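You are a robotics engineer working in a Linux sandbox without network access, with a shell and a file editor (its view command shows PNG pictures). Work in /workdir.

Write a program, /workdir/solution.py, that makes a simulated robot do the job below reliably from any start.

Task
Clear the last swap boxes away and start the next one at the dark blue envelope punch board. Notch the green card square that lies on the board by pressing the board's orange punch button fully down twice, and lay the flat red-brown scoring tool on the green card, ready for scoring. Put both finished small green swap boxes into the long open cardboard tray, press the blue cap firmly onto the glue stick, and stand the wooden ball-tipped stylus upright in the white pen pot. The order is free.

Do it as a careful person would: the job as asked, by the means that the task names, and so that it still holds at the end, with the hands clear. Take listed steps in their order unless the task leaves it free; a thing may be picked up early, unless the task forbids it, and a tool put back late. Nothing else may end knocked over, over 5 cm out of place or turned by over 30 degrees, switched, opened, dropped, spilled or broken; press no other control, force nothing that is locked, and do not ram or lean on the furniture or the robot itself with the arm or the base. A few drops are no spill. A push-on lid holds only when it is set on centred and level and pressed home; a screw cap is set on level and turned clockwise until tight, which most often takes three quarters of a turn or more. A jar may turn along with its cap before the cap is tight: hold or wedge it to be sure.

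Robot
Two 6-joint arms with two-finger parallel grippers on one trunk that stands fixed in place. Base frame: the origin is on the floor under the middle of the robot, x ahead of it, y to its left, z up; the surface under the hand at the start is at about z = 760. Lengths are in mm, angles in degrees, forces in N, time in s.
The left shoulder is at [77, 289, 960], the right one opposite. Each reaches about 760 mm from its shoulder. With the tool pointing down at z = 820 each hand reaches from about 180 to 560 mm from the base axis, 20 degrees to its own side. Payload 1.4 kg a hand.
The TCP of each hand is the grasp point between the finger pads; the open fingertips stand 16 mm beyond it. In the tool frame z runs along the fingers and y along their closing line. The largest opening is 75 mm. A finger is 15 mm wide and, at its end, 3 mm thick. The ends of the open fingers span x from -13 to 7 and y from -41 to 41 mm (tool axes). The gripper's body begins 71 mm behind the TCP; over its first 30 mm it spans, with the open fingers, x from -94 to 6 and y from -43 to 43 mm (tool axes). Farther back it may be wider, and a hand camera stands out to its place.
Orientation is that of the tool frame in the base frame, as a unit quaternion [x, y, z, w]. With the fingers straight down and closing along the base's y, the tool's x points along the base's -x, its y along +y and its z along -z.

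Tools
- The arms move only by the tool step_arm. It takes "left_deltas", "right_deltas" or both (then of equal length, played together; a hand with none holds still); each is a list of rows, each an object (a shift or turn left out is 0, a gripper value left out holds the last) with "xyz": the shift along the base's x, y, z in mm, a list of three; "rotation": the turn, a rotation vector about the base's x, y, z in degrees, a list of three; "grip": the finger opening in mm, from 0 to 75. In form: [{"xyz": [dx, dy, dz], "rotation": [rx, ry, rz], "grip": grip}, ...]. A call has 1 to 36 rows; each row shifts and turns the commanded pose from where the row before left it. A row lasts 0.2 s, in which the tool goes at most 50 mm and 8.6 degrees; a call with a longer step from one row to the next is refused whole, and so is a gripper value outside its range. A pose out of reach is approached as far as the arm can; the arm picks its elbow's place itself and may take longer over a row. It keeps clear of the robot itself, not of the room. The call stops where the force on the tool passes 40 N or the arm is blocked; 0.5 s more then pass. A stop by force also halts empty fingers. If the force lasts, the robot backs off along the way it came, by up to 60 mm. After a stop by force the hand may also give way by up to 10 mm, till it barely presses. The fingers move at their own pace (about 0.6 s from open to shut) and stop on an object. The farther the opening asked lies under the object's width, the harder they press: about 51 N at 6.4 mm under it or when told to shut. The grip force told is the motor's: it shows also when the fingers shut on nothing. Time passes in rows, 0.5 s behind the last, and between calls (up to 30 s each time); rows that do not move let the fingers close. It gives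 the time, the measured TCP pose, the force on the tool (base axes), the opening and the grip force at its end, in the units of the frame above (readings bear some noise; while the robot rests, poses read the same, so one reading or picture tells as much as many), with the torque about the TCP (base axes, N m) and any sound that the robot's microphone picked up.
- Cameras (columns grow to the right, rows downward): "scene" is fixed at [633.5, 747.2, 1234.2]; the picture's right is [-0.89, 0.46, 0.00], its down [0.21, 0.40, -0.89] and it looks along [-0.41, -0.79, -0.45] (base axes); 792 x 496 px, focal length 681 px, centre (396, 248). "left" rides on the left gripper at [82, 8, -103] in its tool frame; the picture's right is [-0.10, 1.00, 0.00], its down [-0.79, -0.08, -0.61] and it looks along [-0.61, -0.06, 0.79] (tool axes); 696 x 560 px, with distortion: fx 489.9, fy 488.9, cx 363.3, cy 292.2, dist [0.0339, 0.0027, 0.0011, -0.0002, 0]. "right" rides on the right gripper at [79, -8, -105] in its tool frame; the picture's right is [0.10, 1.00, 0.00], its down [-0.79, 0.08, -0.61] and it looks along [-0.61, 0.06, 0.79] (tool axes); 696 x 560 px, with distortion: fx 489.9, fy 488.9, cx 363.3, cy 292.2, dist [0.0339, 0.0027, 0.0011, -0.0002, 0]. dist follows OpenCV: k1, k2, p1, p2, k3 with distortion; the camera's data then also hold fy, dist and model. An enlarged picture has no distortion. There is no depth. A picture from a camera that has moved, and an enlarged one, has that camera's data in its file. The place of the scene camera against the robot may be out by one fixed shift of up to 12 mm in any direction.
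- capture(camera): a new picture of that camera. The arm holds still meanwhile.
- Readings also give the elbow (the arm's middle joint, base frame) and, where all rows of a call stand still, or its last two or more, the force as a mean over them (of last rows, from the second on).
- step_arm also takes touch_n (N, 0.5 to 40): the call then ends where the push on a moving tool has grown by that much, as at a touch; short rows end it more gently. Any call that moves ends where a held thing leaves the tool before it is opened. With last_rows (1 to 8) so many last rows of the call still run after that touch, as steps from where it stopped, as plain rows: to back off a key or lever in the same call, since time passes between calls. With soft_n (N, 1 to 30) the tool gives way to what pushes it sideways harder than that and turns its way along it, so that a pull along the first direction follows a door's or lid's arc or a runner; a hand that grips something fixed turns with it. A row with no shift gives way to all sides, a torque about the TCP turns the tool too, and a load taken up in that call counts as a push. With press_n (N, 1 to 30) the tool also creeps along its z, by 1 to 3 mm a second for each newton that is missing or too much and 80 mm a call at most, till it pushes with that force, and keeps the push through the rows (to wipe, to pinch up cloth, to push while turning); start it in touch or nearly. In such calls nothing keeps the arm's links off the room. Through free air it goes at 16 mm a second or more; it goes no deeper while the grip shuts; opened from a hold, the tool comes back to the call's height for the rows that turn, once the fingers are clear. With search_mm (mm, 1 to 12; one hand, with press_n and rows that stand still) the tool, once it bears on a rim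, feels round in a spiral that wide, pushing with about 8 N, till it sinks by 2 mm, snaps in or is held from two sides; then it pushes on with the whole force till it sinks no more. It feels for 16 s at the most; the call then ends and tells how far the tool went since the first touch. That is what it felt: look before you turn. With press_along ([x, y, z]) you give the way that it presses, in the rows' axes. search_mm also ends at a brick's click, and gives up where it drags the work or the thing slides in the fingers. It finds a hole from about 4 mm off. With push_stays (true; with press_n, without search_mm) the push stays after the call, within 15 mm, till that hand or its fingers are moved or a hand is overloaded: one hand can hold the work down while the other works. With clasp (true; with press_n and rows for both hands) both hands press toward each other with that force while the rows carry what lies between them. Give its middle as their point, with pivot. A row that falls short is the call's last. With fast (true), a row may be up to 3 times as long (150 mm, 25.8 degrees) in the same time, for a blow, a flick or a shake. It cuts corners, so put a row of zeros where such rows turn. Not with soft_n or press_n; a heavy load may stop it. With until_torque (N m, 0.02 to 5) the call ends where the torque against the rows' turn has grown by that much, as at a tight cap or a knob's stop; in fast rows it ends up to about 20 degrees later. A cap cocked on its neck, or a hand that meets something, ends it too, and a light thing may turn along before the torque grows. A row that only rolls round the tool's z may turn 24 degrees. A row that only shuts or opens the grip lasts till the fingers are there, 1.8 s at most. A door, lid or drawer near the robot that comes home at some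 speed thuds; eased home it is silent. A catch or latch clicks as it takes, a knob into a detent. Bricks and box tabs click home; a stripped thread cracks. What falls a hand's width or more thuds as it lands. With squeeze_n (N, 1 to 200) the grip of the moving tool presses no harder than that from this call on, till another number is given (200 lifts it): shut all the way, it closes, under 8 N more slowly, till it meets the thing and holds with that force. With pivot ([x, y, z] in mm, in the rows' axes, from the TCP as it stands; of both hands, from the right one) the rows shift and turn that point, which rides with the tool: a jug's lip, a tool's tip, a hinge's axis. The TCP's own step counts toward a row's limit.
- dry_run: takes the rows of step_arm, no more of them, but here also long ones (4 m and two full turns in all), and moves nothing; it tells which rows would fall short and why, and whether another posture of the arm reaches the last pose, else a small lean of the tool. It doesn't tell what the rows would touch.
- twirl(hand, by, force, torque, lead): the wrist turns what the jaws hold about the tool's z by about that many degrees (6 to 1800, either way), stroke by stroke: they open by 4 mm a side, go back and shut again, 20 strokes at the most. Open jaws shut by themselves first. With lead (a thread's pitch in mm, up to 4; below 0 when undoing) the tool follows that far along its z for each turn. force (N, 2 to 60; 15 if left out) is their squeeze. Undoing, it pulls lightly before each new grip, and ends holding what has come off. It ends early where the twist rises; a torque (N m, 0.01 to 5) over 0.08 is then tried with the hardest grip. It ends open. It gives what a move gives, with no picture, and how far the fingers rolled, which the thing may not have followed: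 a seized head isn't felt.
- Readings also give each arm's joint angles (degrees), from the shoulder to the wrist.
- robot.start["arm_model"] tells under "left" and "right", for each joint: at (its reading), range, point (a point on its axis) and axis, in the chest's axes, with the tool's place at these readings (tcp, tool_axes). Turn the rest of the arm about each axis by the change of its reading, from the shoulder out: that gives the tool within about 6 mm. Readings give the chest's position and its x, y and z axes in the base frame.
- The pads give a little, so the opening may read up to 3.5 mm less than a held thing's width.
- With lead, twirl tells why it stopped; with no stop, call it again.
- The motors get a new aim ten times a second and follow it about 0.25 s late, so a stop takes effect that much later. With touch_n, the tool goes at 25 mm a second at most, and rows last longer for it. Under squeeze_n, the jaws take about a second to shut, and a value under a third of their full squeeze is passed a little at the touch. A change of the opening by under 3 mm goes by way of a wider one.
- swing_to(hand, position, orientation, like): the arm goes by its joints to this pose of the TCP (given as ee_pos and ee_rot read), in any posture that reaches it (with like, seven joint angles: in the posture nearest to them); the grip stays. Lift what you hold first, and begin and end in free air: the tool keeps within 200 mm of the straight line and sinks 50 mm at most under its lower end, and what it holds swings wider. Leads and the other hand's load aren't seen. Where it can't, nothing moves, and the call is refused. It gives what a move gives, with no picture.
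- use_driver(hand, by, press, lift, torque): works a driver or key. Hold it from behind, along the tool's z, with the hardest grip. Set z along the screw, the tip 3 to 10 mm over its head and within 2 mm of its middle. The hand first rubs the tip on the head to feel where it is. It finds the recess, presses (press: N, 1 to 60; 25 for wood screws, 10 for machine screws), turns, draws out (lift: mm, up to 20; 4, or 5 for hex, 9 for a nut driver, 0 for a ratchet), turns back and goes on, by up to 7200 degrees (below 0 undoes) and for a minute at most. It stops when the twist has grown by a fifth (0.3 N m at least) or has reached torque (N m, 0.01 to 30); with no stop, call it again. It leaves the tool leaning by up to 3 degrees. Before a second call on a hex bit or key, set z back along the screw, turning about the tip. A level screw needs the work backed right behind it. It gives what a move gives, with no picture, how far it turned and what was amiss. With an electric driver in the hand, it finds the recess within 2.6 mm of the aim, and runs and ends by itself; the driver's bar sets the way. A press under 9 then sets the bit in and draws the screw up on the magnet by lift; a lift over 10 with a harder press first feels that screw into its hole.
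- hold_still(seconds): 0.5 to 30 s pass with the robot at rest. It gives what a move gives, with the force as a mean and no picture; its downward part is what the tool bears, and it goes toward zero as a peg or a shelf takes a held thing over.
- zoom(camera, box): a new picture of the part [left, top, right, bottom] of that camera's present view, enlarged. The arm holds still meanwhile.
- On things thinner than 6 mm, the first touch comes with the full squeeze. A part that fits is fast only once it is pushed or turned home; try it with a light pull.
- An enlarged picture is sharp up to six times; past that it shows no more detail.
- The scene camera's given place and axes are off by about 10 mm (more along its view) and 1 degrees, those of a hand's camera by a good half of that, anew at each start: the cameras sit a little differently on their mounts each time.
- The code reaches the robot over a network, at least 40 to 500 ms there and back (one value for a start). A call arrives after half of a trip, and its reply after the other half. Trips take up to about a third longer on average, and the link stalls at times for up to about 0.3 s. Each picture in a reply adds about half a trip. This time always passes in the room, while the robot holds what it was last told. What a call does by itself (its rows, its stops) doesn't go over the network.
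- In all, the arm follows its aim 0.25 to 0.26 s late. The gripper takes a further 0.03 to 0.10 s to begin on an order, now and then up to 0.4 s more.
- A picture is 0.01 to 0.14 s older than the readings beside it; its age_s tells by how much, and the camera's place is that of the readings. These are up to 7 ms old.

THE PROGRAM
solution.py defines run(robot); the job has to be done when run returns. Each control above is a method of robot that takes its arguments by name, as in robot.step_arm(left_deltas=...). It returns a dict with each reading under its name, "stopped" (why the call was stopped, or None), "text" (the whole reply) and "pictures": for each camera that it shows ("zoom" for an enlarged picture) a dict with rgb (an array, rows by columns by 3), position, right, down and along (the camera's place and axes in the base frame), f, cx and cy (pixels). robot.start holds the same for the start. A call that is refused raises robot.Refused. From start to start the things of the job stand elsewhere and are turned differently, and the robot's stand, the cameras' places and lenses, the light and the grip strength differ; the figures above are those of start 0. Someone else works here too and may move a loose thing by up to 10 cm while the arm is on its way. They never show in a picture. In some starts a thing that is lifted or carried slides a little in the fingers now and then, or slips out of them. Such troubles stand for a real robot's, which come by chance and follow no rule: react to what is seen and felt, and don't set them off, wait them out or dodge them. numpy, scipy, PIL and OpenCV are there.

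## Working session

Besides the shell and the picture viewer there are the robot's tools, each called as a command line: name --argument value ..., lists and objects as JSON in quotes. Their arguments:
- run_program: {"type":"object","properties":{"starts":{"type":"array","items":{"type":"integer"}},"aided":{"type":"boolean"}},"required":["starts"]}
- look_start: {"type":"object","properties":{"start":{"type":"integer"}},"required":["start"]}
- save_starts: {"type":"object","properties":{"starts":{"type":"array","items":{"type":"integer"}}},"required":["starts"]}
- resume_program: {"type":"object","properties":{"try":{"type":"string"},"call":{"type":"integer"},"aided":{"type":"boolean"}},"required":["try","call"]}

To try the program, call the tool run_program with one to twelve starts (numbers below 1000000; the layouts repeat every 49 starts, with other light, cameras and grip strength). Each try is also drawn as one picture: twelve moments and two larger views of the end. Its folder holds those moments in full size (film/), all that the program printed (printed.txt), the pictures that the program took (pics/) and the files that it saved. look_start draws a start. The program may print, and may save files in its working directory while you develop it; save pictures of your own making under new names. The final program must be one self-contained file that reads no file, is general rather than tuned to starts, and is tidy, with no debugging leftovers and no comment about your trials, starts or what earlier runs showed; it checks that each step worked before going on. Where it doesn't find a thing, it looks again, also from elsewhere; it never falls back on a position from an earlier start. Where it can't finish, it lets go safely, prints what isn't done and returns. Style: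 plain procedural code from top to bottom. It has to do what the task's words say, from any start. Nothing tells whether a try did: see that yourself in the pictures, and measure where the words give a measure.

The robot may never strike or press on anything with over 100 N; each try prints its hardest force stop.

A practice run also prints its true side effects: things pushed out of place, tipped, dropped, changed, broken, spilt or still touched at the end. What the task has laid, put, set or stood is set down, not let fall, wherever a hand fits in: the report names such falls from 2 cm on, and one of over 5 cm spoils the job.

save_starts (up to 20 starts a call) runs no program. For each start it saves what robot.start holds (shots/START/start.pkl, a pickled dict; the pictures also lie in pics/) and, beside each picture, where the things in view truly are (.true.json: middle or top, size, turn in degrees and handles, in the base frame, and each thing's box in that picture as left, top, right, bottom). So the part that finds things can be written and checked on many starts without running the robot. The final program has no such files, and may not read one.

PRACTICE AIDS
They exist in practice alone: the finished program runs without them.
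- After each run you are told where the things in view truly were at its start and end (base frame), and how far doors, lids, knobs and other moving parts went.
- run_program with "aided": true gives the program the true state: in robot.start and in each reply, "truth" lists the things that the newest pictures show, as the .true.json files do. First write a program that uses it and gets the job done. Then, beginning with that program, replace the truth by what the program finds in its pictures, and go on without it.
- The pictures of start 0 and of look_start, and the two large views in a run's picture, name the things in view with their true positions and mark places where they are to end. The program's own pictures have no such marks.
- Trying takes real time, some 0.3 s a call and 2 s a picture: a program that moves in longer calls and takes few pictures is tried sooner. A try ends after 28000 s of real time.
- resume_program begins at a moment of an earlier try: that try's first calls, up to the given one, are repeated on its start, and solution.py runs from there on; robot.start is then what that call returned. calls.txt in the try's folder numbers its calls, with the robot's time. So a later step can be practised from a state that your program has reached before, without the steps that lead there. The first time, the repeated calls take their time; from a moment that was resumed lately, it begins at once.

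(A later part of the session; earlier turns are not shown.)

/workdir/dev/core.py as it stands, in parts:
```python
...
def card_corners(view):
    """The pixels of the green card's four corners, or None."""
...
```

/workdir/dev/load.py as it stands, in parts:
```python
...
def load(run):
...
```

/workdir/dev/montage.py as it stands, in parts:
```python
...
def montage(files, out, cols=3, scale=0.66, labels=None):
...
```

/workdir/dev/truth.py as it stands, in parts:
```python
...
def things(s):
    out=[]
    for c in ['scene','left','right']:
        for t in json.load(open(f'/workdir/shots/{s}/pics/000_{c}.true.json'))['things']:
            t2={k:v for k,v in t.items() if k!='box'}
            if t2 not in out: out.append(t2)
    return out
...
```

```bash
cd /workdir; ls; ls dev runs; wc -l dev/*.py
```

```text
dev
pics
runs
shots
solution.py
start0
view
dev:
__pycache__
abs.pkl
ba.py
ba2.py
ba_an.py
colours.py
core.py
fitmodel.py
lib.py
load.py
montage.py
pnp.py
t_abs.py
t_abs2.py
t_cal.py
t_card.py
t_tip.py
truth.py

runs:
002_start1
004_start0
005_start2
006_start2
007_start11
007_start4
007_start5
007_start8
   75 dev/ba.py
   51 dev/ba2.py
   13 dev/ba_an.py
   28 dev/colours.py
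  390 dev/core.py
   27 dev/fitmodel.py
   47 dev/lib.py
   23 dev/load.py
   17 dev/montage.py
   51 dev/pnp.py
   19 dev/t_abs.py
   11 dev/t_abs2.py
   24 dev/t_cal.py
   26 dev/t_card.py
   16 dev/t_tip.py
   19 dev/truth.py
  837 total
```

```bash
cd /workdir; cat dev/core.py
```

```text
from types import SimpleNamespace

import cv2
import numpy as np
from scipy.optimize import least_squares
from scipy.spatial.transform import Rotation

TABLE = 760.0
CARD_TOP, CARD_SIDE = TABLE + 8.7, 104.6
HANDS = ("left", "right")
JOINTS = [0, 1, 3, 4, 5, 6]
UP = np.array([0.0, 0.0, 1.0])


class Trouble(Exception):
    """A step did not work."""


# ---------------------------------------------------------------- geometry

def turn(rotvec):
    return Rotation.from_rotvec(rotvec, degrees=True).as_matrix()


def rotvec(matrix):
    return Rotation.from_matrix(matrix).as_rotvec(degrees=True)


def heading(yaw):
    a = np.radians(yaw)
    return np.stack([np.cos(a), np.sin(a), 0 * a], -1)


def bearing(vector):
    return np.degrees(np.arctan2(vector[..., 1], vector[..., 0]))


def wrap(angle, period=360.0):
    return (angle + period / 2) % period - period / 2


def attitude(yaw, tilt):
    """Tool axes with a level closing line, the fingers leaning by tilt from straight down toward yaw."""
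    yaw, tilt = np.broadcast_arrays(yaw, tilt)
    return Rotation.from_euler("ZY", np.stack([yaw, 180.0 - tilt], -1), degrees=True).as_matrix()


def apply(matrix, vector):
    return np.einsum("...ij,...j->...i", matrix, vector)


# ---------------------------------------------------------------- arm model

def make_arm(start, hand):
    model, chest = start["arm_model"][hand], np.array(start["chest position"])
    axes = np.array(model["axis"])[JOINTS]
    arm = SimpleNamespace(
        hand=hand, zero=np.array(model["at"])[JOINTS], limits=np.array(model["range"])[JOINTS],
        points=np.array(model["point"])[JOINTS] + chest, axes=axes / np.linalg.norm(axes, axis=1)[:, None],
        tcp=np.array(model["tcp"]) + chest, tool=Rotation.from_matrix(np.array(model["tool_axes"]).T).as_matrix(),
        offsets=np.zeros(6), mount=np.zeros(6), slack=np.zeros(6), lag=np.zeros(6))
    place, axes = read_pose(start, hand)
    picture = start["pictures"][hand]
    arm.eye = axes.T @ (picture["position"] - place)
    arm.eye_axes = axes.T @ picture_axes(picture)
    return arm


SAG = np.array([0, 0.0008, 0.0015, 0.006, 0.006, 0])
BACKLASH = np.array([0.15, 0, 0, 0.05, 0.05, 0.04])
FRICTION = np.array([0.2, 0.65, 0.55, 0.45, 0.2, 0.2]) + BACKLASH


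def forward(arm, q):
    """TCP, tool axes, joint points and joint axes for joint angles q (one set or many)."""
    rot, shift, points, axes = np.broadcast_to(np.eye(3), q.shape[:-1] + (3, 3)), 0.0, [], []
    for j in range(6):
        points.append(rot @ arm.points[j] + shift)
        axes.append(rot @ arm.axes[j])
        rot = rot @ turn((q[..., j:j + 1] - arm.zero[j]) * arm.axes[j])
        shift = points[j] - rot @ arm.points[j]
    return rot @ arm.tcp + shift, rot @ arm.tool, np.stack(points, -2), np.stack(axes, -2)


def inverse(arm, place, axes, seed=None):
    """Joint angles for tool poses, and how far they fall short."""
    if seed is None:
        out = bearing(place - apply(axes, np.array([44.0, 0, 167])) - arm.points[0])
        roll = wrap(bearing(axes[..., 1]) - 90 - out)
        sign = arm.axes[0][2]
        seed = np.stack(np.broadcast_arrays(sign * out, 30.0, 80.0, 50.0, 90.0, -sign * roll), -1)
    q = np.clip(seed, *arm.limits.T)
    for _ in range(16):
        tcp, tool, points, pivots = forward(arm, q)
        miss = np.concatenate([place - tcp, 3 * rotvec(axes @ np.swapaxes(tool, -1, -2))], -1)
        rate = np.concatenate([np.radians(np.cross(pivots, tcp[..., None, :] - points)), 3 * pivots], -1)
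        step = np.linalg.solve(rate @ np.swapaxes(rate, -1, -2) + 0.01 * np.eye(6), apply(rate, miss)[..., None])[..., 0]
        q = np.clip(q + step / np.maximum(1, np.abs(step).max(-1, keepdims=True) / 20), *arm.limits.T)
    return q, np.linalg.norm(miss, axis=-1)


def joint_errors(arm, q):
    """True minus read joint angles: the calibrated offsets and the wrist's sag under the hand."""
    tcp, tool, points, axes = forward(arm, q)
    lever = np.cross((tcp + apply(tool, np.array([-40.0, 0, -110])))[..., None, :] - points, -UP)
    return arm.offsets + SAG * (lever * axes).sum(-1)


def read_pose(readings, hand):
    return np.array(readings[hand + "_ee_pos"]), Rotation.from_quat(readings[hand + "_ee_rot"]).as_matrix()


def read_joints(readings, hand):
    return np.array(readings[hand + "_joint angles"])[JOINTS]


def corrected(arm, q, slack, place, axes):
    """Where a frame that rides on the hand, read at this place with these axes, truly is."""
    read_tcp, read_tool = forward(arm, q)[:2]
    tcp, tool = forward(arm, q - slack + joint_errors(arm, q))[:2]
    change = tool @ np.swapaxes(read_tool, -1, -2)
    return tcp + apply(change, place - read_tcp), change @ axes


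def hand_pose(job, arm):
    return corrected(arm, read_joints(job.now, arm.hand), arm.slack, *read_pose(job.now, arm.hand))


def joints_now(job, arm):
    return inverse(arm, *read_pose(job.now, arm.hand), read_joints(job.now, arm.hand))[0] - arm.slack


def joints_for(arm, place, axes, seed=None):
    """Readings at which the hand is truly at this pose, and how far that falls short."""
    q = inverse(arm, place, axes, seed)[0]
    errors = joint_errors(arm, q)
    shifted = SimpleNamespace(**{**vars(arm), "limits": arm.limits + arm.offsets[:, None]})
    q, short = inverse(shifted, place, axes, q)
    return q - errors, short


# ---------------------------------------------------------------- moving

def send(job, arm, rows, **options):
    before = read_joints(job.now, arm.hand)
    job.now = job.robot.step_arm(**{arm.hand + "_deltas": rows}, **options)
    arm.slack = np.clip(arm.slack + read_joints(job.now, arm.hand) - before, -BACKLASH, BACKLASH)
    return job.now["stopped"]


def follow(job, arm, path, grip=None, rest=0, **options):
    """Drive through a list of joint readings, leading the command by what friction holds back."""
    start = joints_now(job, arm)
    path = np.vstack([start, path])
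    lags = [arm.lag]
    for step in np.diff(path, axis=0):
        lags.append(np.clip(lags[-1] + 2 * step, -FRICTION, FRICTION))
    places, axes = forward(arm, path + lags)[:2]
    rows = [{"xyz": shift.tolist(), "rotation": spin.tolist()}
            for shift, spin in zip(np.diff(places, axis=0), rotvec(axes[1:] @ np.swapaxes(axes[:-1], 1, 2)))]
    if grip is not None:
        rows[0]["grip"] = float(grip)
    rows += [{}] * rest
    for first in range(0, len(rows), 36):
        stopped = send(job, arm, rows[first:first + 36], **options)
        if stopped:
            arm.lag = np.zeros(6)
            return stopped
    arm.lag = np.clip(path[-1] + lags[-1] - joints_now(job, arm), -1.5 * FRICTION, 1.5 * FRICTION)
    return None


def eased(count):
    """Shares of a way for count rows, with a gentle start and end."""
    speed = np.minimum(1, np.minimum(np.arange(1, count + 1), np.arange(count, 0, -1)) / 2.5)
    return np.cumsum(speed)[:, None] / speed.sum()


def row_count(length, pace):
    return int(np.ceil(length / pace + 1.6)) if length > 0.4 * pace else 1


def swing_path(arm, start, end, pace=32.0):
    places, axes = forward(arm, start + np.linspace(0, 1, 21)[:, None] * (end - start))[:2]
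    length = 20 * max(np.linalg.norm(np.diff(places, axis=0), axis=1).max(),
                      5 * np.linalg.norm(rotvec(axes[1:] @ np.swapaxes(axes[:-1], 1, 2)), axis=1).max())
    return start + eased(row_count(length, pace)) * (end - start)


def swing(job, arm, place, axes, **options):
    """Go to a true pose by the joints."""
    end, short = joints_for(arm, place, axes)
    if short > 2:
        raise Trouble("out of reach")
    return follow(job, arm, swing_path(arm, joints_now(job, arm), end), **options)


def line(job, arm, place, axes=None, pace=20.0, **options):
    """Go to a true pose in a straight line."""
    here, now = hand_pose(job, arm)
    spin = np.zeros(3) if axes is None else rotvec(axes @ now.T)
    share = eased(row_count(max(np.linalg.norm(place - here), 5 * np.linalg.norm(spin)), pace))
    seed = np.tile(read_joints(job.now, arm.hand), (len(share), 1))
    path = joints_for(arm, here + share * (place - here), turn(share * spin) @ now, seed)[0]
    return follow(job, arm, path, **options)


# ---------------------------------------------------------------- pictures

def picture_axes(picture):
    return Rotation.from_matrix(np.column_stack([picture["right"], picture["down"], picture["along"]])).as_matrix()


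def make_view(picture, arm, readings):
    """A picture without lens distortion, with its colours as logarithmic ratios."""
    lens = np.array([[picture["f"], 0, picture["cx"]], [0, picture.get("fy", picture["f"]), picture["cy"]], [0, 0, 1]])
    rgb = np.ascontiguousarray(picture["rgb"])
    if picture.get("dist") is not None:
        rgb = cv2.undistort(rgb, lens, np.array(picture["dist"], float))
    logs = np.log(cv2.GaussianBlur(rgb.astype(np.float32), (0, 0), 0.8) + 4)
    view = SimpleNamespace(rgb=rgb, lens=lens, light=logs[..., 1], red=logs[..., 0] - logs[..., 1],
                           blue=logs[..., 2] - logs[..., 1], arm=arm,
                           read=(np.array(picture["position"], float), picture_axes(picture)))
    view.place, view.axes = view.read
    view.free = np.pad(np.ones(np.subtract(rgb.shape[:2], 8), np.uint8), 4)
    if arm:
        view.q, view.slack = read_joints(readings, arm.hand), arm.slack
        view.opening = readings[arm.hand + "_opening"]
        locate_view(view)
    return view


FINGER = [np.array(part, float) for part in (
    [(4, -1, 19), (4, 4, 19), (-9, -1, 19), (-9, 4, 19), (8, -1, -8), (8, 8, -8), (-16, -1, -8), (-16, 8, -8)],
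    [(8, -1, -8), (8, 8, -8), (-16, -1, -8), (-16, 8, -8), (9, -1, -72), (9, 26, -52), (9, 29, -72), (-50, -1, -72)])]
RAIL = np.array([(x, y, z) for x in (-94, 9) for y in (-75, 75) for z in (-64, -100)], float)


def hand_pixels(view, points, mount):
    """Where points given in the tool frame show in that hand's camera."""
    arm = view.arm
    eye = SimpleNamespace(lens=view.lens, place=arm.eye + arm.eye_axes @ mount[:3], axes=arm.eye_axes @ turn(mount[3:]))
    return project(eye, points)


def locate_view(view):
    """Give a hand camera's view its true place, and mark what the gripper hides."""
    place, axes = corrected(view.arm, view.q, view.slack, *view.read)
    view.place, view.axes = place + axes @ view.arm.mount[:3], axes @ turn(view.arm.mount[3:])
    view.free = np.pad(np.ones(np.subtract(view.rgb.shape[:2], 12), np.uint8), 6)
    for part in [(part + [0, view.opening / 2, 0]) * [1, side, 1] for part in FINGER for side in (-1, 1)] + [RAIL]:
        pixels = np.clip(hand_pixels(view, part, view.arm.mount), -2e4, 2e4).astype(np.int32)
        cv2.fillConvexPoly(view.free, cv2.convexHull(pixels), 0)


def snap(job, arm):
    return make_view(job.robot.capture(camera=arm.hand)["pictures"][arm.hand], arm, job.now)


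def project(view, points):
    seen = (points - view.place) @ view.axes @ view.lens.T
    return seen[..., :2] / np.maximum(seen[..., 2:], 1e-3)


def on_level(view, pixels, z):
    """Where the rays through these pixels meet the level z."""
    rays = np.concatenate([pixels, np.ones_like(pixels[..., :1])], -1) @ np.linalg.inv(view.lens).T @ view.axes.T
    return view.place + rays * (z - view.place[2]) / np.minimum(rays[..., 2:], -1e-3)


def looking_at(arm, target, axes, distance, lift=18.0):
    """The TCP from which the hand camera sees target, lift degrees above its picture's middle."""
    ray = arm.eye_axes @ [0, -np.sin(np.radians(lift)), np.cos(np.radians(lift))]
    return target - apply(axes, arm.eye + distance * ray)


def blobs(mask, least=30):
    """The outlines of a mask's patches."""
    found = cv2.findContours(mask.astype(np.uint8), cv2.RETR_EXTERNAL, cv2.CHAIN_APPROX_NONE)[0]
    return [outline[:, 0] for outline in found if cv2.contourArea(outline) >= least]


def in_the_clear(view, pixels, margin=3):
    clear = cv2.erode(view.free, np.ones((2 * margin + 1,) * 2, np.uint8))
    return clear[pixels[:, 1], pixels[:, 0]] > 0


# ---------------------------------------------------------------- calibration

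def card_corners(view):
    """The pixels of the green card's four corners, or None."""
    best, most = None, 4500.0
    for outline in blobs((view.red < -0.4) & (view.blue < 0.12) & (view.free > 0), 400):
        area = cv2.contourArea(on_level(view, outline * 1.0, CARD_TOP)[:, :2].astype(np.float32))
        if most < area < 17000:
            best, most = outline, area
    if best is None:
        return None
    outward = np.roll(best, -4, 0) - np.roll(best, 4, 0)
    outward = outward[:, ::-1] * [-1, 1] / np.maximum(1, np.linalg.norm(outward, axis=1))[:, None]
    across = (best[:, None] + outward[:, None] * np.linspace(-5, 5, 41)[:, None]).astype(np.float32)
    rgb = cv2.remap(view.rgb.astype(np.float32), across, None, cv2.INTER_LINEAR, borderMode=cv2.BORDER_REPLICATE)
    green = rgb[..., 1] - rgb[..., 0]
    inside, outside = green[:, :6].mean(1), green[:, -6:].mean(1)
    share = ((green - outside[:, None]) / np.maximum(inside - outside, 1)[:, None]).clip(0, 1).mean(1)
    on_board = rgb[:, -6:, 2].mean(1) > rgb[:, -6:, 1].mean(1)
    edge = (best + outward * (10.25 * share[:, None] - 5.125))[on_board & in_the_clear(view, best, 5)]
    if len(edge) < 100:
        return None
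    flat = on_level(view, edge, CARD_TOP)
    run = flat[8:] - flat[:-8]
    yaw = bearing(heading(4 * bearing(run[np.linalg.norm(run, axis=1) < 15])).sum(0)) / 4
    lines = []
    for normal in heading(yaw + np.arange(0, 360, 90)):
        out, along = flat[4:-4] @ normal, flat[4:-4] @ np.cross(UP, normal)
        side = (out > out.max() - 9) & (np.abs(run @ normal) < 0.3 * np.linalg.norm(run, axis=1))
        if side.sum() < 20 or np.ptp(along[side]) < 35:
            return None
        dx, dy, x, y = cv2.fitLine(edge[4:-4][side].astype(np.float32), cv2.DIST_HUBER, 0.5, 0.01, 0.001).ravel()
        lines.append(np.cross([x, y, 1.0], [x + dx, y + dy, 1.0]))
    corners = np.cross(lines, np.roll(lines, 1, 0))
    corners = corners[:, :2] / corners[:, 2:]
    flat = on_level(view, corners, CARD_TOP)
    sides = np.linalg.norm(flat - np.roll(flat, 1, 0), axis=1)
    return corners if np.abs(np.log(sides / CARD_SIDE)).max() < 0.25 else None


def card_pose(view, corners):
    flat = on_level(view, corners, CARD_TOP)
    return flat.mean(0), bearing(heading(4 * bearing(flat - np.roll(flat, 1, 0))).sum(0)) / 4


FINGERTIP = np.array([2.0, 1.5, 16.0])


def fingertips(view):
    return (FINGERTIP + [0, view.opening / 2, 0]) * [[1, -1, 1], [1, 1, 1]]


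def fingertip_pixels(views):
    """The tips of the open fingers: the grey shapes that stay put while the background changes."""
    found = []
    for side in (-1, 1):
        x, y = hand_pixels(views[0], np.array([5, side * 47.0, -35]), np.zeros(6)).astype(int)
        votes = []
        for view in views:
            light, red, blue = [channel - np.median(channel[y - 15:y + 15, x - 10:x + 10])
                                for channel in (view.light, view.red, view.blue)]
            votes.append((light < 0.55) & (np.abs(red) < 0.17) & (np.abs(blue) < 0.17))
        steady = cv2.morphologyEx((np.mean(votes, 0) > 0.65).astype(np.uint8), cv2.MORPH_OPEN, np.ones((3, 3)))
        labels = cv2.connectedComponents(steady)[1]
        rows, columns = np.nonzero((labels == labels[y, x])[:y, max(0, x - 130):x + 130])
        found.append([columns[rows < rows.min() + 4].mean() + max(0, x - 130), rows.min()])
    return np.array(found)


OFFSET_SPREAD = np.array([0.3, 0.3, 0.4, 2.5, 2.5, 3.5])
MOUNT_SPREAD = np.array([3.5, 3.5, 3.5, 0.35, 0.35, 0.35])
SIDE_SPREAD = 1.0
TIP_SIGMA = 1.0


def calibrate(sightings, tips):
    """Fit the arms' joint offsets and camera mounts to the fingertips and to every picture of the card."""
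    arms = [seen[0][0].arm for seen in sightings]
    spread = np.r_[np.tile(np.r_[OFFSET_SPREAD, MOUNT_SPREAD], len(arms)), 30, 30, 20, SIDE_SPREAD]
    middles, yaws = zip(*[card_pose(*one) for seen in sightings for one in seen])
    guess = np.r_[np.median(middles, 0)[:2], bearing(heading(4 * np.array(yaws)).sum(0)) / 4, CARD_SIDE]

    def misses(x):
        card_x, card_y, yaw, side = guess + (x * spread)[-4:]
        out = []
        for arm, own, seen, tip in zip(arms, (x * spread)[:-4].reshape(-1, 12), sightings, tips):
            arm.offsets, arm.mount = own[:6], own[6:]
            views, corners = zip(*seen)
            places, axes = corrected(arm, *map(np.array, zip(*[(view.q, view.slack, *view.read) for view in views])))
            flat = np.array([on_level(SimpleNamespace(lens=views[0].lens, place=place + rot @ own[6:9],
                                                      axes=rot @ turn(own[9:])), pixels, CARD_TOP)
                             for place, rot, pixels in zip(places, axes, corners)])
            local = ((flat - [card_x, card_y, 0]) @ turn(yaw * UP))[..., :2]
            miss = local - np.sign(local - local.mean(1, keepdims=True)) * side / 2
            shift = miss.mean(1, keepdims=True)
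            out += [(shift / 0.6).ravel(), ((miss - shift) / 0.25).ravel(),
                    (hand_pixels(views[0], fingertips(views[0]), arm.mount) - tip).ravel() / TIP_SIGMA]
        return np.concatenate(out)

    x = np.zeros(len(spread))
    for scale in (30.0, 2.0):
        x = least_squares(lambda x: np.r_[np.arcsinh(misses(x) / scale) * scale, x], x, max_nfev=25).x
    return guess + (x * spread)[-4:], np.sqrt(np.mean(misses(x) ** 2))
```

```bash
cd /workdir; cat solution.py; echo ------; cat dev/lib.py; echo -----; cat dev/load.py; echo -----; cat dev/t_cal.py; echo ----; cat dev/truth.py; cat dev/montage.py
```

```text
import sys; sys.path.insert(0,'/workdir/dev')
from core import *
from lib import Log
def run(robot):
    rb=Log(robot); job=SimpleNamespace(robot=rb,now=rb.start)
    A={h:make_arm(rb.start,h) for h in HANDS}
    T={t['name']:t for t in rb.start['truth'] if 'centre' in t and (t['name']!='card square' or t['centre'][2]>766)}
    P={n:np.array(t['centre']) for n,t in T.items()}
    out=open('out.txt','w')
    def go(arm,p,ax,**k):
        q,short=joints_for(arm,p,ax)
        if short>1: print('skip',p,file=out); return
        s=swing(job,arm,p,ax,rest=1,**k); e=hand_pose(job,arm)[0]-p
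        print(arm.hand,p.round(),e.round(1),s,file=out); rb.capture(camera=arm.hand)
    def view(arm,tg,dyaw,tilt,z,lift=18,**k):
        ax=attitude(bearing(tg-arm.points[0])+dyaw,tilt)
        a,b=looking_at(arm,tg,ax,0,lift),looking_at(arm,tg,ax,1,lift)
        go(arm,a+(b-a)*(z-a[2])/(b-a)[2],ax,**k)
    park={'left':np.array([260,400,980.]),'right':np.array([260,-400,980.])}
    swing(job,A['left'],park['left'],attitude(20,0))
    for h in ('right','left'):
        arm=A[h]; c=P['card square']
        for dy,t,z,l in [(0,0,905,18),(70,0,905,18),(100,20,920,18),(0,25,920,18),(-70,0,905,18),(-90,20,920,18),(0,10,990,0)]: view(arm,c,dy,t,z,l)
        if h=='right':
            view(arm,P['pen pot'],0,10,960,0)
            view(arm,P['scoring tool'],0,0,960); view(arm,P['ball stylus'],0,0,960); view(arm,P['ball stylus'],60,0,885,grip=40)
            view(arm,P['glue stick cap'],0,25,920,5,grip=75); view(arm,P['glue stick'],0,35,930,22,grip=25); view(arm,P['orange punch button'],0,10,900,5,grip=0)
        else:
            view(arm,P['cardboard tray'],0,0,1000,12); view(arm,P['cardboard tray'],60,0,960,12,grip=36); view(arm,P['swap box'],0,20,880,12,grip=75); view(arm,P['glue stick'],0,35,930,22);view(arm,P['glue stick'],0,35,900,0)
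        swing(job,arm,park[h],attitude(20 if h=='left' else -20,0),grip=75)
    rb.save()
------
import numpy as np, pickle, os
from scipy.spatial.transform import Rotation as R
np.set_printoptions(precision=2,suppress=True,linewidth=200)
DOWN=np.diag([-1.,1,-1])
def tool_rot(yaw,tilt=0,roll=0):
    return R.from_euler('ZYX',[yaw,-tilt,roll],degrees=True).as_matrix()@DOWN
class Log:
    def __init__(s,robot):
        s.r=robot; s.start=robot.start; s.last=robot.start; s.log=[('start',{},robot.start)]; s.Refused=robot.Refused
    def __getattr__(s,n):
        def f(**k):
            r=getattr(s.r,n)(**k); s.log.append((n,k,r))
            if 'time' in r: s.last=r
            else: r['readings']={a:b for a,b in s.last.items() if a not in('pictures','truth','arm_model')}
            return r
        return f
    def save(s): pickle.dump(s.log,open('log.pkl','wb'))
def pose(r,h): return np.array(r[h+'_ee_pos']),R.from_quat(r[h+'_ee_rot']).as_matrix()
def rows(dp,rv,step=30,turn=6,grip=None):
    n=int(max(1,np.ceil(np.linalg.norm(dp)/step),np.ceil(np.linalg.norm(rv)/turn)))
    out=[{'xyz':list(map(float,np.array(dp)/n)),'rotation':list(map(float,np.array(rv)/n))} for i in range(n)]
    if grip is not None: out[0]['grip']=grip
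    return out
def move(rb,h,p,Rt=None,grip=None,step=30,hold=1,**k):
    p0,R0=pose(rb.last,h)
    rv=np.zeros(3) if Rt is None else R.from_matrix(Rt@R0.T).as_rotvec(degrees=True)
    return rb.step_arm(**{h+'_deltas':rows(np.array(p)-p0,rv,step,grip=grip)+[{}]*hold},**k)
J=[0,1,3,4,5,6]
def fk(m,q,chest=np.array([0,0,960.]),full=False):
    T=np.eye(3); t=np.zeros(3); pts=[]; ax=[]
    for j in J:
        a=np.array(m['axis'][j]); a=a/np.linalg.norm(a); c=np.array(m['point'][j])
        pts.append(T@c+t+chest); ax.append(T@a)
        Q=R.from_rotvec(a*(q[j]-m['at'][j]),degrees=True).as_matrix()
        t=t+T@(c-Q@c); T=T@Q
    Rt=T@R.from_matrix(np.array(m['tool_axes']).T).as_matrix()
    p=T@np.array(m['tcp'])+t+chest
    return (p,Rt,np.array(pts),np.array(ax)) if full else (p,Rt)
def ik(m,p,Rt,q0):
    q=np.array(q0,float)
    for i in range(30):
        p0,R0,pts,ax=fk(m,q,full=True)
        e=np.r_[p-p0,R.from_matrix(Rt@R0.T).as_rotvec()*200]
        if np.linalg.norm(e)<1e-3: break
        Jm=np.vstack([np.cross(ax,p0-pts).T,ax.T*200])
        q[J]+=np.clip(np.degrees(np.linalg.solve(Jm.T@Jm+np.eye(6),Jm.T@e)),-20,20)
    return q
-----
import sys; sys.path.insert(0,'/workdir/dev')
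import core, pickle, glob
from core import *
np.set_printoptions(precision=2,suppress=True,linewidth=200)
def load(run):
    L=pickle.load(open(run+'/log.pkl','rb')); st=L[0][2]
    A={h:make_arm(st,h) for h in HANDS}; V=[]; last=st
    for i,(n,k,r) in enumerate(L):
        if 'time' in r:
            for h in HANDS: A[h].slack=np.clip(A[h].slack+read_joints(r,h)-read_joints(last,h),-BACKLASH,BACKLASH)
            last=r
        for c in r['pictures']:
            h=k['camera'] if c=='zoom' else c
            if h in HANDS: v=make_view(r['pictures'][c],A[h],last); v.rd=last; v.call=i; v.zoom=c=='zoom'; v.truth=r.get('truth'); V.append(v)
    return L,A,V
def calibrated(run,most=8):
    L,A,V=load(run)
    S=[[(v,e) for v in V if v.arm.hand==h and v.opening>73 and not v.zoom for e in [card_corners(v)] if e is not None][:most] for h in HANDS]
    S=[s for s in S if s]
    tips=[fingertip_pixels([v for v in V if v.arm is s[0][0].arm and v.opening>73 and not v.zoom][:8]) for s in S]
    card,res=calibrate(S,tips)
    for v in V: locate_view(v)
    return L,A,V,card,res,S,tips
-----
from load import *
import time,os
from montage import montage
core.TIP_SIGMA=float(os.environ.get('TS',1))
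for run in sys.argv[1:]:
    t=time.time(); L,A,V,card,res,S,tips=calibrated(run,int(os.environ.get('N',8)))
    tr=[t['centre'] for t in L[0][2].get('truth',[]) if t['name']=='card square']
    print(run,'card',card,tr[:1],'res %.2f'%res,[len(s) for s in S],'t %.1f'%(time.time()-t))
    for s,tip in zip(S,tips):
        v=s[0][0]; h=v.arm.hand; a=v.arm
        eye=SimpleNamespace(lens=v.lens,place=a.eye+a.eye_axes@a.mount[:3],axes=a.eye_axes@turn(a.mount[3:]))
        rays=np.c_[tip,[1,1]]@np.linalg.inv(v.lens).T@eye.axes.T; P=eye.place+rays*(16-eye.place[2])/rays[:,2:]
        print('  ',h,A[h].offsets,A[h].mount,'tips',P[:,:2].ravel())
        if os.path.exists(run+f'/ba_{h}.pkl'):
            C0,R0,C,Rc,X,ci,pi,xy,e=pickle.load(open(run+f'/ba_{h}.pkl','rb')); ok=np.bincount(ci[e<1],minlength=len(C))>30
            W=[v for v in V if v.arm.hand==h]; P=np.array([v.place for v in W]); Q=np.array([v.axes for v in W])
            def err(x):
                g=turn(x[3:6]); return np.c_[(C-C.mean(0))@g.T*(1+x[6]/100)+C.mean(0)+x[:3]-P,rotvec(g@Rc@Q.transpose(0,2,1))]
            s=least_squares(lambda x:(err(x)[ok]/[.5,.5,.5,.1,.1,.1]).ravel(),np.zeros(7),loss='soft_l1'); E=err(s.x)[ok]
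            print('      pos err med,max',np.percentile(np.linalg.norm(E[:,:3],axis=1),[50,100]),'rot',np.percentile(np.linalg.norm(E[:,3:],axis=1),[50,100]))
ims=[]
for v in V[-14:-6]:
    im=v.rgb[...,::-1].copy(); cv2.drawContours(im,cv2.findContours(v.free,cv2.RETR_LIST,1)[0],-1,(0,255,0),1); ims.append(im)
montage(ims,'/workdir/view/m1.png',4,0.6)
----
import json,glob,pickle,numpy as np
def things(s):
    out=[]
    for c in ['scene','left','right']:
        for t in json.load(open(f'/workdir/shots/{s}/pics/000_{c}.true.json'))['things']:
            t2={k:v for k,v in t.items() if k!='box'}
            if t2 not in out: out.append(t2)
    return out
if __name__=='__main__':
  from collections import defaultdict
  D=defaultdict(list)
  for s in range(39):
    for t in things(s):
        if 'centre' in t: D[t['name']].append((s,t))
  for n,l in D.items():
    print(n,len(l))
    if n in ('swap box','glue stick','glue stick cap','scoring tool','ball stylus','pen pot','envelope punch board','cardboard tray','orange punch button'):
        print('   ', ' | '.join(f"{s}:{int(t['centre'][0])},{int(t['centre'][1])},{int(t['centre'][2])} {int(t.get('yaw',0))}" for s,t in l))
        print('   sizes', set(tuple(t.get('size',[])) for s,t in l))
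import sys, cv2, numpy as np
def montage(files, out, cols=3, scale=0.66, labels=None):
    ims=[]
    for i,f in enumerate(files):
        im=cv2.imread(f) if isinstance(f,str) else f
        im=cv2.resize(im,None,fx=scale,fy=scale,interpolation=cv2.INTER_AREA if scale<1 else cv2.INTER_CUBIC)
        lab=labels[i] if labels else (f[-28:] if isinstance(f,str) else str(i))
        cv2.putText(im,lab,(3,14),cv2.FONT_HERSHEY_SIMPLEX,0.45,(0,255,255),1)
        ims.append(im)
    h=max(i.shape[0] for i in ims); w=max(i.shape[1] for i in ims)
    rows=(len(ims)+cols-1)//cols
    M=np.zeros((rows*h,cols*w,3),np.uint8)
    for i,im in enumerate(ims):
        M[i//cols*h:i//cols*h+im.shape[0], i%cols*w:i%cols*w+im.shape[1]]=im
    cv2.imwrite(out,M)
if __name__=='__main__':
    montage(sys.argv[4:],sys.argv[1],int(sys.argv[2]),float(sys.argv[3]))
```

View /workdir/start0/pics/000_scene.png

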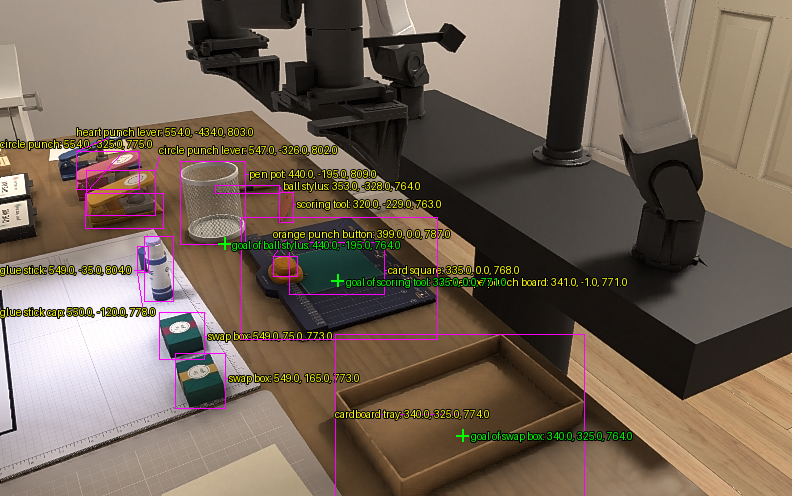

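```bash
cd /workdir; ls runs/007_start4 runs/007_start4/pics | head -80; cat dev/t_abs.py; cat dev/t_abs2.py; cat dev/t_tip.py; python3 -c "
import json
for t in json.load(open('/workdir/shots/0/pics/000_scene.true.json'))['things']: print(t)
"
```

```text
runs/007_start4:
ba_left.pkl
ba_right.pkl
calls.txt
film
film.png
log.pkl
out.txt
pics
printed.txt
solution.py

runs/007_start4/pics:
000_left.json
000_left.png
000_right.json
000_right.png
000_scene.json
000_scene.png
004_right.json
004_right.png
006_right.json
006_right.png
009_right.json
009_right.png
011_right.json
011_right.png
013_right.json
013_right.png
016_right.json
016_right.png
019_right.json
019_right.png
021_right.json
021_right.png
024_right.json
024_right.png
028_left.json
028_left.png
031_left.json
031_left.png
033_left.json
033_left.png
036_left.json
036_left.png
038_left.json
038_left.png
041_left.json
041_left.png
043_left.json
043_left.png
046_left.json
046_left.png
049_left.json
049_left.png
052_left.json
052_left.png
054_left.json
054_left.png
057_left.json
057_left.png
from load import *
import os
data=[]
for run in ['../runs/005_start2']+sorted(glob.glob('../runs/007*')):
    L,A,VV=load(run); tr=np.array([t['centre'] for t in L[0][2]['truth'] if t['name']=='card square' and t['centre'][2]>766][0]); tr[2]=CARD_TOP
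    for h in HANDS:
        if not os.path.exists(run+f'/ba_{h}.pkl'): continue
        C0,R0,C,Rc,X,ci,pi,xy,e=pickle.load(open(run+f'/ba_{h}.pkl','rb')); ok=np.bincount(ci[e<1],minlength=len(C))>50
        V=[v for v in VV if v.arm.hand==h]; S=[(i,v,c) for i,v in enumerate(V) if ok[i] for c in [card_corners(v)] if c is not None]
        if len(S)<3: continue
        def tf(x): g=turn(x[3:6]); return (C-tr)@g.T*(1+x[6]/100)+tr+x[:3],g@Rc
        def res(x):
            P,Q=tf(x); out=[]
            for i,v,c in S:
                l=((on_level(SimpleNamespace(lens=v.lens,place=P[i],axes=Q[i]),c,CARD_TOP)-tr)@turn(0.5*UP))[:,:2]; out.append(l-np.sign(l-l.mean(0))*104.4/2)
            return np.ravel(out)
        x=least_squares(res,np.zeros(7)).x; s=least_squares(res,x,loss='soft_l1',f_scale=.3); P,Q=tf(s.x)
        data.append((run,h,A[h],[v for v,o in zip(V,ok) if o],P[ok],Q[ok])); print(run,h,len(S),'card rms %.2f'%np.sqrt(np.mean(s.fun**2)),'scale %.2f'%s.x[6])
pickle.dump([(r,h,a,[(v.q,v.slack,*v.read) for v in V],P,Q) for r,h,a,V,P,Q in data],open('abs.pkl','wb'))
from load import *
D=pickle.load(open('abs.pkl','rb'))
for run,h,a,R_,P,Q in D:
    q,sl,pl,ax=map(np.array,zip(*R_))
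    for base in (1e-3,5):
        pr=np.r_[[5]*6,[5]*3,[.4]*3,[base]*3,[.1]*3,[.3]*3,.2]
        def err(x):
            a.offsets=x[:6]; p,r=corrected(a,q,sl,pl,ax); g=turn(x[15:18]); c=P.mean(0)*[1,1,0]+[0,0,769]
            return np.c_[(p+r@x[6:9]+x[12:15]-c)@g.T*(1+x[21]/100)+c+x[18:21]-P,rotvec(g@r@turn(x[9:12])@Q.transpose(0,2,1))]
        s=least_squares(lambda x:np.r_[(err(x*pr)/[.4,.4,.4,.08,.08,.08]).ravel(),x],np.zeros(22),loss='soft_l1'); x=s.x*pr
        print(run[-8:],h[0],len(q),'cost %.0f'%s.cost,'rms',np.sqrt((err(x)**2).mean(0)),'off',x[:6].round(1),'mnt',x[6:9].round(1),x[9:12].round(1),'base',x[12:15].round(1),'g',x[15:18].round(1),x[21].round(1))
from load import *
from montage import montage
ims=[]
for run in sorted(glob.glob('../runs/007*')):
    L,A,V=load(run)
    for h in HANDS:
        W=[v for v in V if v.arm.hand==h and v.opening>73]
        like=[]
        for v in W:
            inner=np.zeros_like(v.free); 
            for x in ((190,520) if h=='right' else (206,536)): inner[330:400,x-15:x+15]=1
            ref=[np.median(c[inner>0]) for c in (v.light,v.red,v.blue)]
            like.append((v.light<ref[0]+0.55)&(abs(v.red-ref[1])<0.17)&(abs(v.blue-ref[2])<0.17))
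        m=np.mean(like,0); ims.append(cv2.cvtColor((m[170:330,150:600]*255).astype(np.uint8),cv2.COLOR_GRAY2BGR))
        
montage(ims,'../view/m1.png',4,1.0)
{'name': 'orange punch button', 'centre': [399.0, 0.0, 787.0], 'moves': 'slides', 'axis': [0.0, 0.0, -1.0], 'now': -0.0, 'shut_open': [0.0, 8.0], 'box': [273, 256, 297, 276]}
{'name': 'swap box', 'centre': [549.0, 165.0, 773.0], 'size': [54.0, 36.0, 19.0], 'yaw': -90.0, 'tilt': 0, 'foot_top_z': [764.0, 783.0], 'box': [175, 353, 225, 408]}
{'name': 'cardboard tray', 'top': [340.0, 325.0, 764.0], 'size': [194.0, 124.0], 'yaw': 2.0}
{'name': 'swap box', 'centre': [549.0, 75.0, 773.0], 'size': [54.0, 36.0, 19.0], 'yaw': -90.0, 'tilt': 0, 'foot_top_z': [764.0, 783.0], 'box': [159, 312, 204, 359]}
{'name': 'glue stick', 'centre': [549.0, -35.0, 804.0], 'size': [24.0, 24.0, 81.0], 'yaw': -90.0, 'tilt': 0, 'foot_top_z': [764.0, 845.0], 'box': [144, 236, 173, 301]}
{'name': 'scoring tool', 'centre': [320.0, -229.0, 763.0], 'size': [114.0, 18.0, 6.0], 'yaw': 64.0, 'tilt': 0, 'foot_top_z': [760.0, 766.0], 'box': [279, 192, 293, 222]}
{'name': 'card square', 'centre': [335.0, 0.0, 768.0], 'corners': [[388.0, -52.0, 769.0], [387.0, 52.0, 769.0], [282.0, 52.0, 769.0], [283.0, -52.0, 769.0]], 'top_z': 769.0, 'box': [289, 242, 384, 294]}
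{'name': 'ball stylus', 'centre': [353.0, -328.0, 764.0], 'size': [108.0, 9.0, 9.0], 'yaw': 165.0, 'tilt': 0, 'foot_top_z': [760.0, 769.0], 'box': [215, 185, 279, 193]}
{'name': 'pen pot', 'top': [440.0, -195.0, 764.0], 'size': [55.0, 55.0], 'yaw': -90.0}
{'name': 'pen pot', 'centre': [440.0, -195.0, 809.0], 'size': [80.0, 80.0, 98.0], 'yaw': -90.0, 'tilt': 0, 'foot_top_z': [760.0, 858.0], 'box': [180, 161, 245, 244]}
{'name': 'envelope punch board', 'centre': [341.0, -1.0, 771.0], 'size': [268.0, 186.0, 22.0], 'yaw': -90.0, 'tilt': 0, 'foot_top_z': [760.0, 782.0], 'box': [241, 217, 437, 339]}
{'name': 'glue stick cap', 'centre': [550.0, -120.0, 778.0], 'size': [26.0, 25.0, 28.0], 'yaw': -90.0, 'tilt': 0, 'foot_top_z': [764.0, 792.0], 'box': [137, 246, 148, 272]}
{'name': 'circle punch lever', 'centre': [547.0, -326.0, 802.0], 'moves': 'turns', 'axis': [0.07, -1.0, 0.0], 'pivot': [596.0, -322.0, 786.0], 'now': -0.0, 'shut_open': [0.0, 7.0], 'box': [86, 170, 155, 215]}
{'name': 'cardboard tray', 'centre': [340.0, 325.0, 774.0], 'size': [200.0, 130.0, 28.0], 'yaw': 2.0, 'tilt': 0, 'foot_top_z': [760.0, 788.0], 'box': [335, 334, 584, 496]}
{'name': 'circle punch', 'centre': [554.0, -325.0, 775.0], 'size': [50.0, 107.0, 31.0], 'yaw': -86.0, 'tilt': 0, 'foot_top_z': [760.0, 791.0], 'box': [85, 193, 163, 228]}
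{'name': 'heart punch lever', 'centre': [554.0, -434.0, 803.0], 'moves': 'turns', 'axis': [-0.09, -1.0, 0.0], 'pivot': [601.0, -439.0, 786.0], 'now': -0.0, 'shut_open': [0.0, 7.0], 'box': [76, 151, 139, 189]}
```

```bash
cd /workdir/dev; python3 -c "
from truth import *
for s in range(0,39,4):
    print([t['corners'] for t in things(s) if t['name']=='card square' and t['centre'][2]>766])
"
cat > t_c2.py <<'E'
from load import *
from montage import montage
L,A,V=load('../runs/007_start8')
ims=[]
for v in V:
    c=card_corners(v)
    if c is None: continue
    im=v.rgb[...,::-1].copy(); im=(255*(im/255.)**0.6).astype(np.uint8)
    m=c.mean(0).astype(int); im=cv2.resize(im,None,fx=2,fy=2,interpolation=cv2.INTER_CUBIC)
    for p in c: cv2.circle(im,tuple((p*2+.5).astype(int)),2,(0,0,255),-1)
    im=np.pad(im,((300,300),(300,300),(0,0)))[m[1]*2:m[1]*2+600,m[0]*2:m[0]*2+600]
    ims.append(im)
print(len(ims)); montage(ims[1:12:2],'../view/m1.png',3,0.8)
E
python3 t_c2.py
```

```text
[[[388.0, -52.0, 769.0], [387.0, 52.0, 769.0], [282.0, 52.0, 769.0], [283.0, -52.0, 769.0]]]
[[[438.0, 47.0, 769.0], [438.0, 152.0, 769.0], [333.0, 152.0, 769.0], [333.0, 47.0, 769.0]]]
[[[388.0, -3.0, 769.0], [388.0, 102.0, 769.0], [283.0, 102.0, 769.0], [283.0, -3.0, 769.0]]]
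[[[388.0, -3.0, 769.0], [388.0, 102.0, 769.0], [283.0, 102.0, 769.0], [283.0, -3.0, 769.0]]]
[[[438.0, -3.0, 769.0], [438.0, 102.0, 769.0], [333.0, 102.0, 769.0], [333.0, -3.0, 769.0]]]
[[[438.0, -2.0, 769.0], [437.0, 102.0, 769.0], [332.0, 102.0, 769.0], [333.0, -2.0, 769.0]]]
[[[388.0, -3.0, 769.0], [388.0, 102.0, 769.0], [283.0, 102.0, 769.0], [283.0, -3.0, 769.0]]]
[[[388.0, -3.0, 769.0], [388.0, 102.0, 769.0], [283.0, 102.0, 769.0], [283.0, -3.0, 769.0]]]
[[[338.0, 47.0, 769.0], [338.0, 152.0, 769.0], [233.0, 152.0, 769.0], [233.0, 47.0, 769.0]]]
[[[387.0, -53.0, 769.0], [388.0, 52.0, 769.0], [283.0, 52.0, 769.0], [282.0, -53.0, 769.0]]]
10
```

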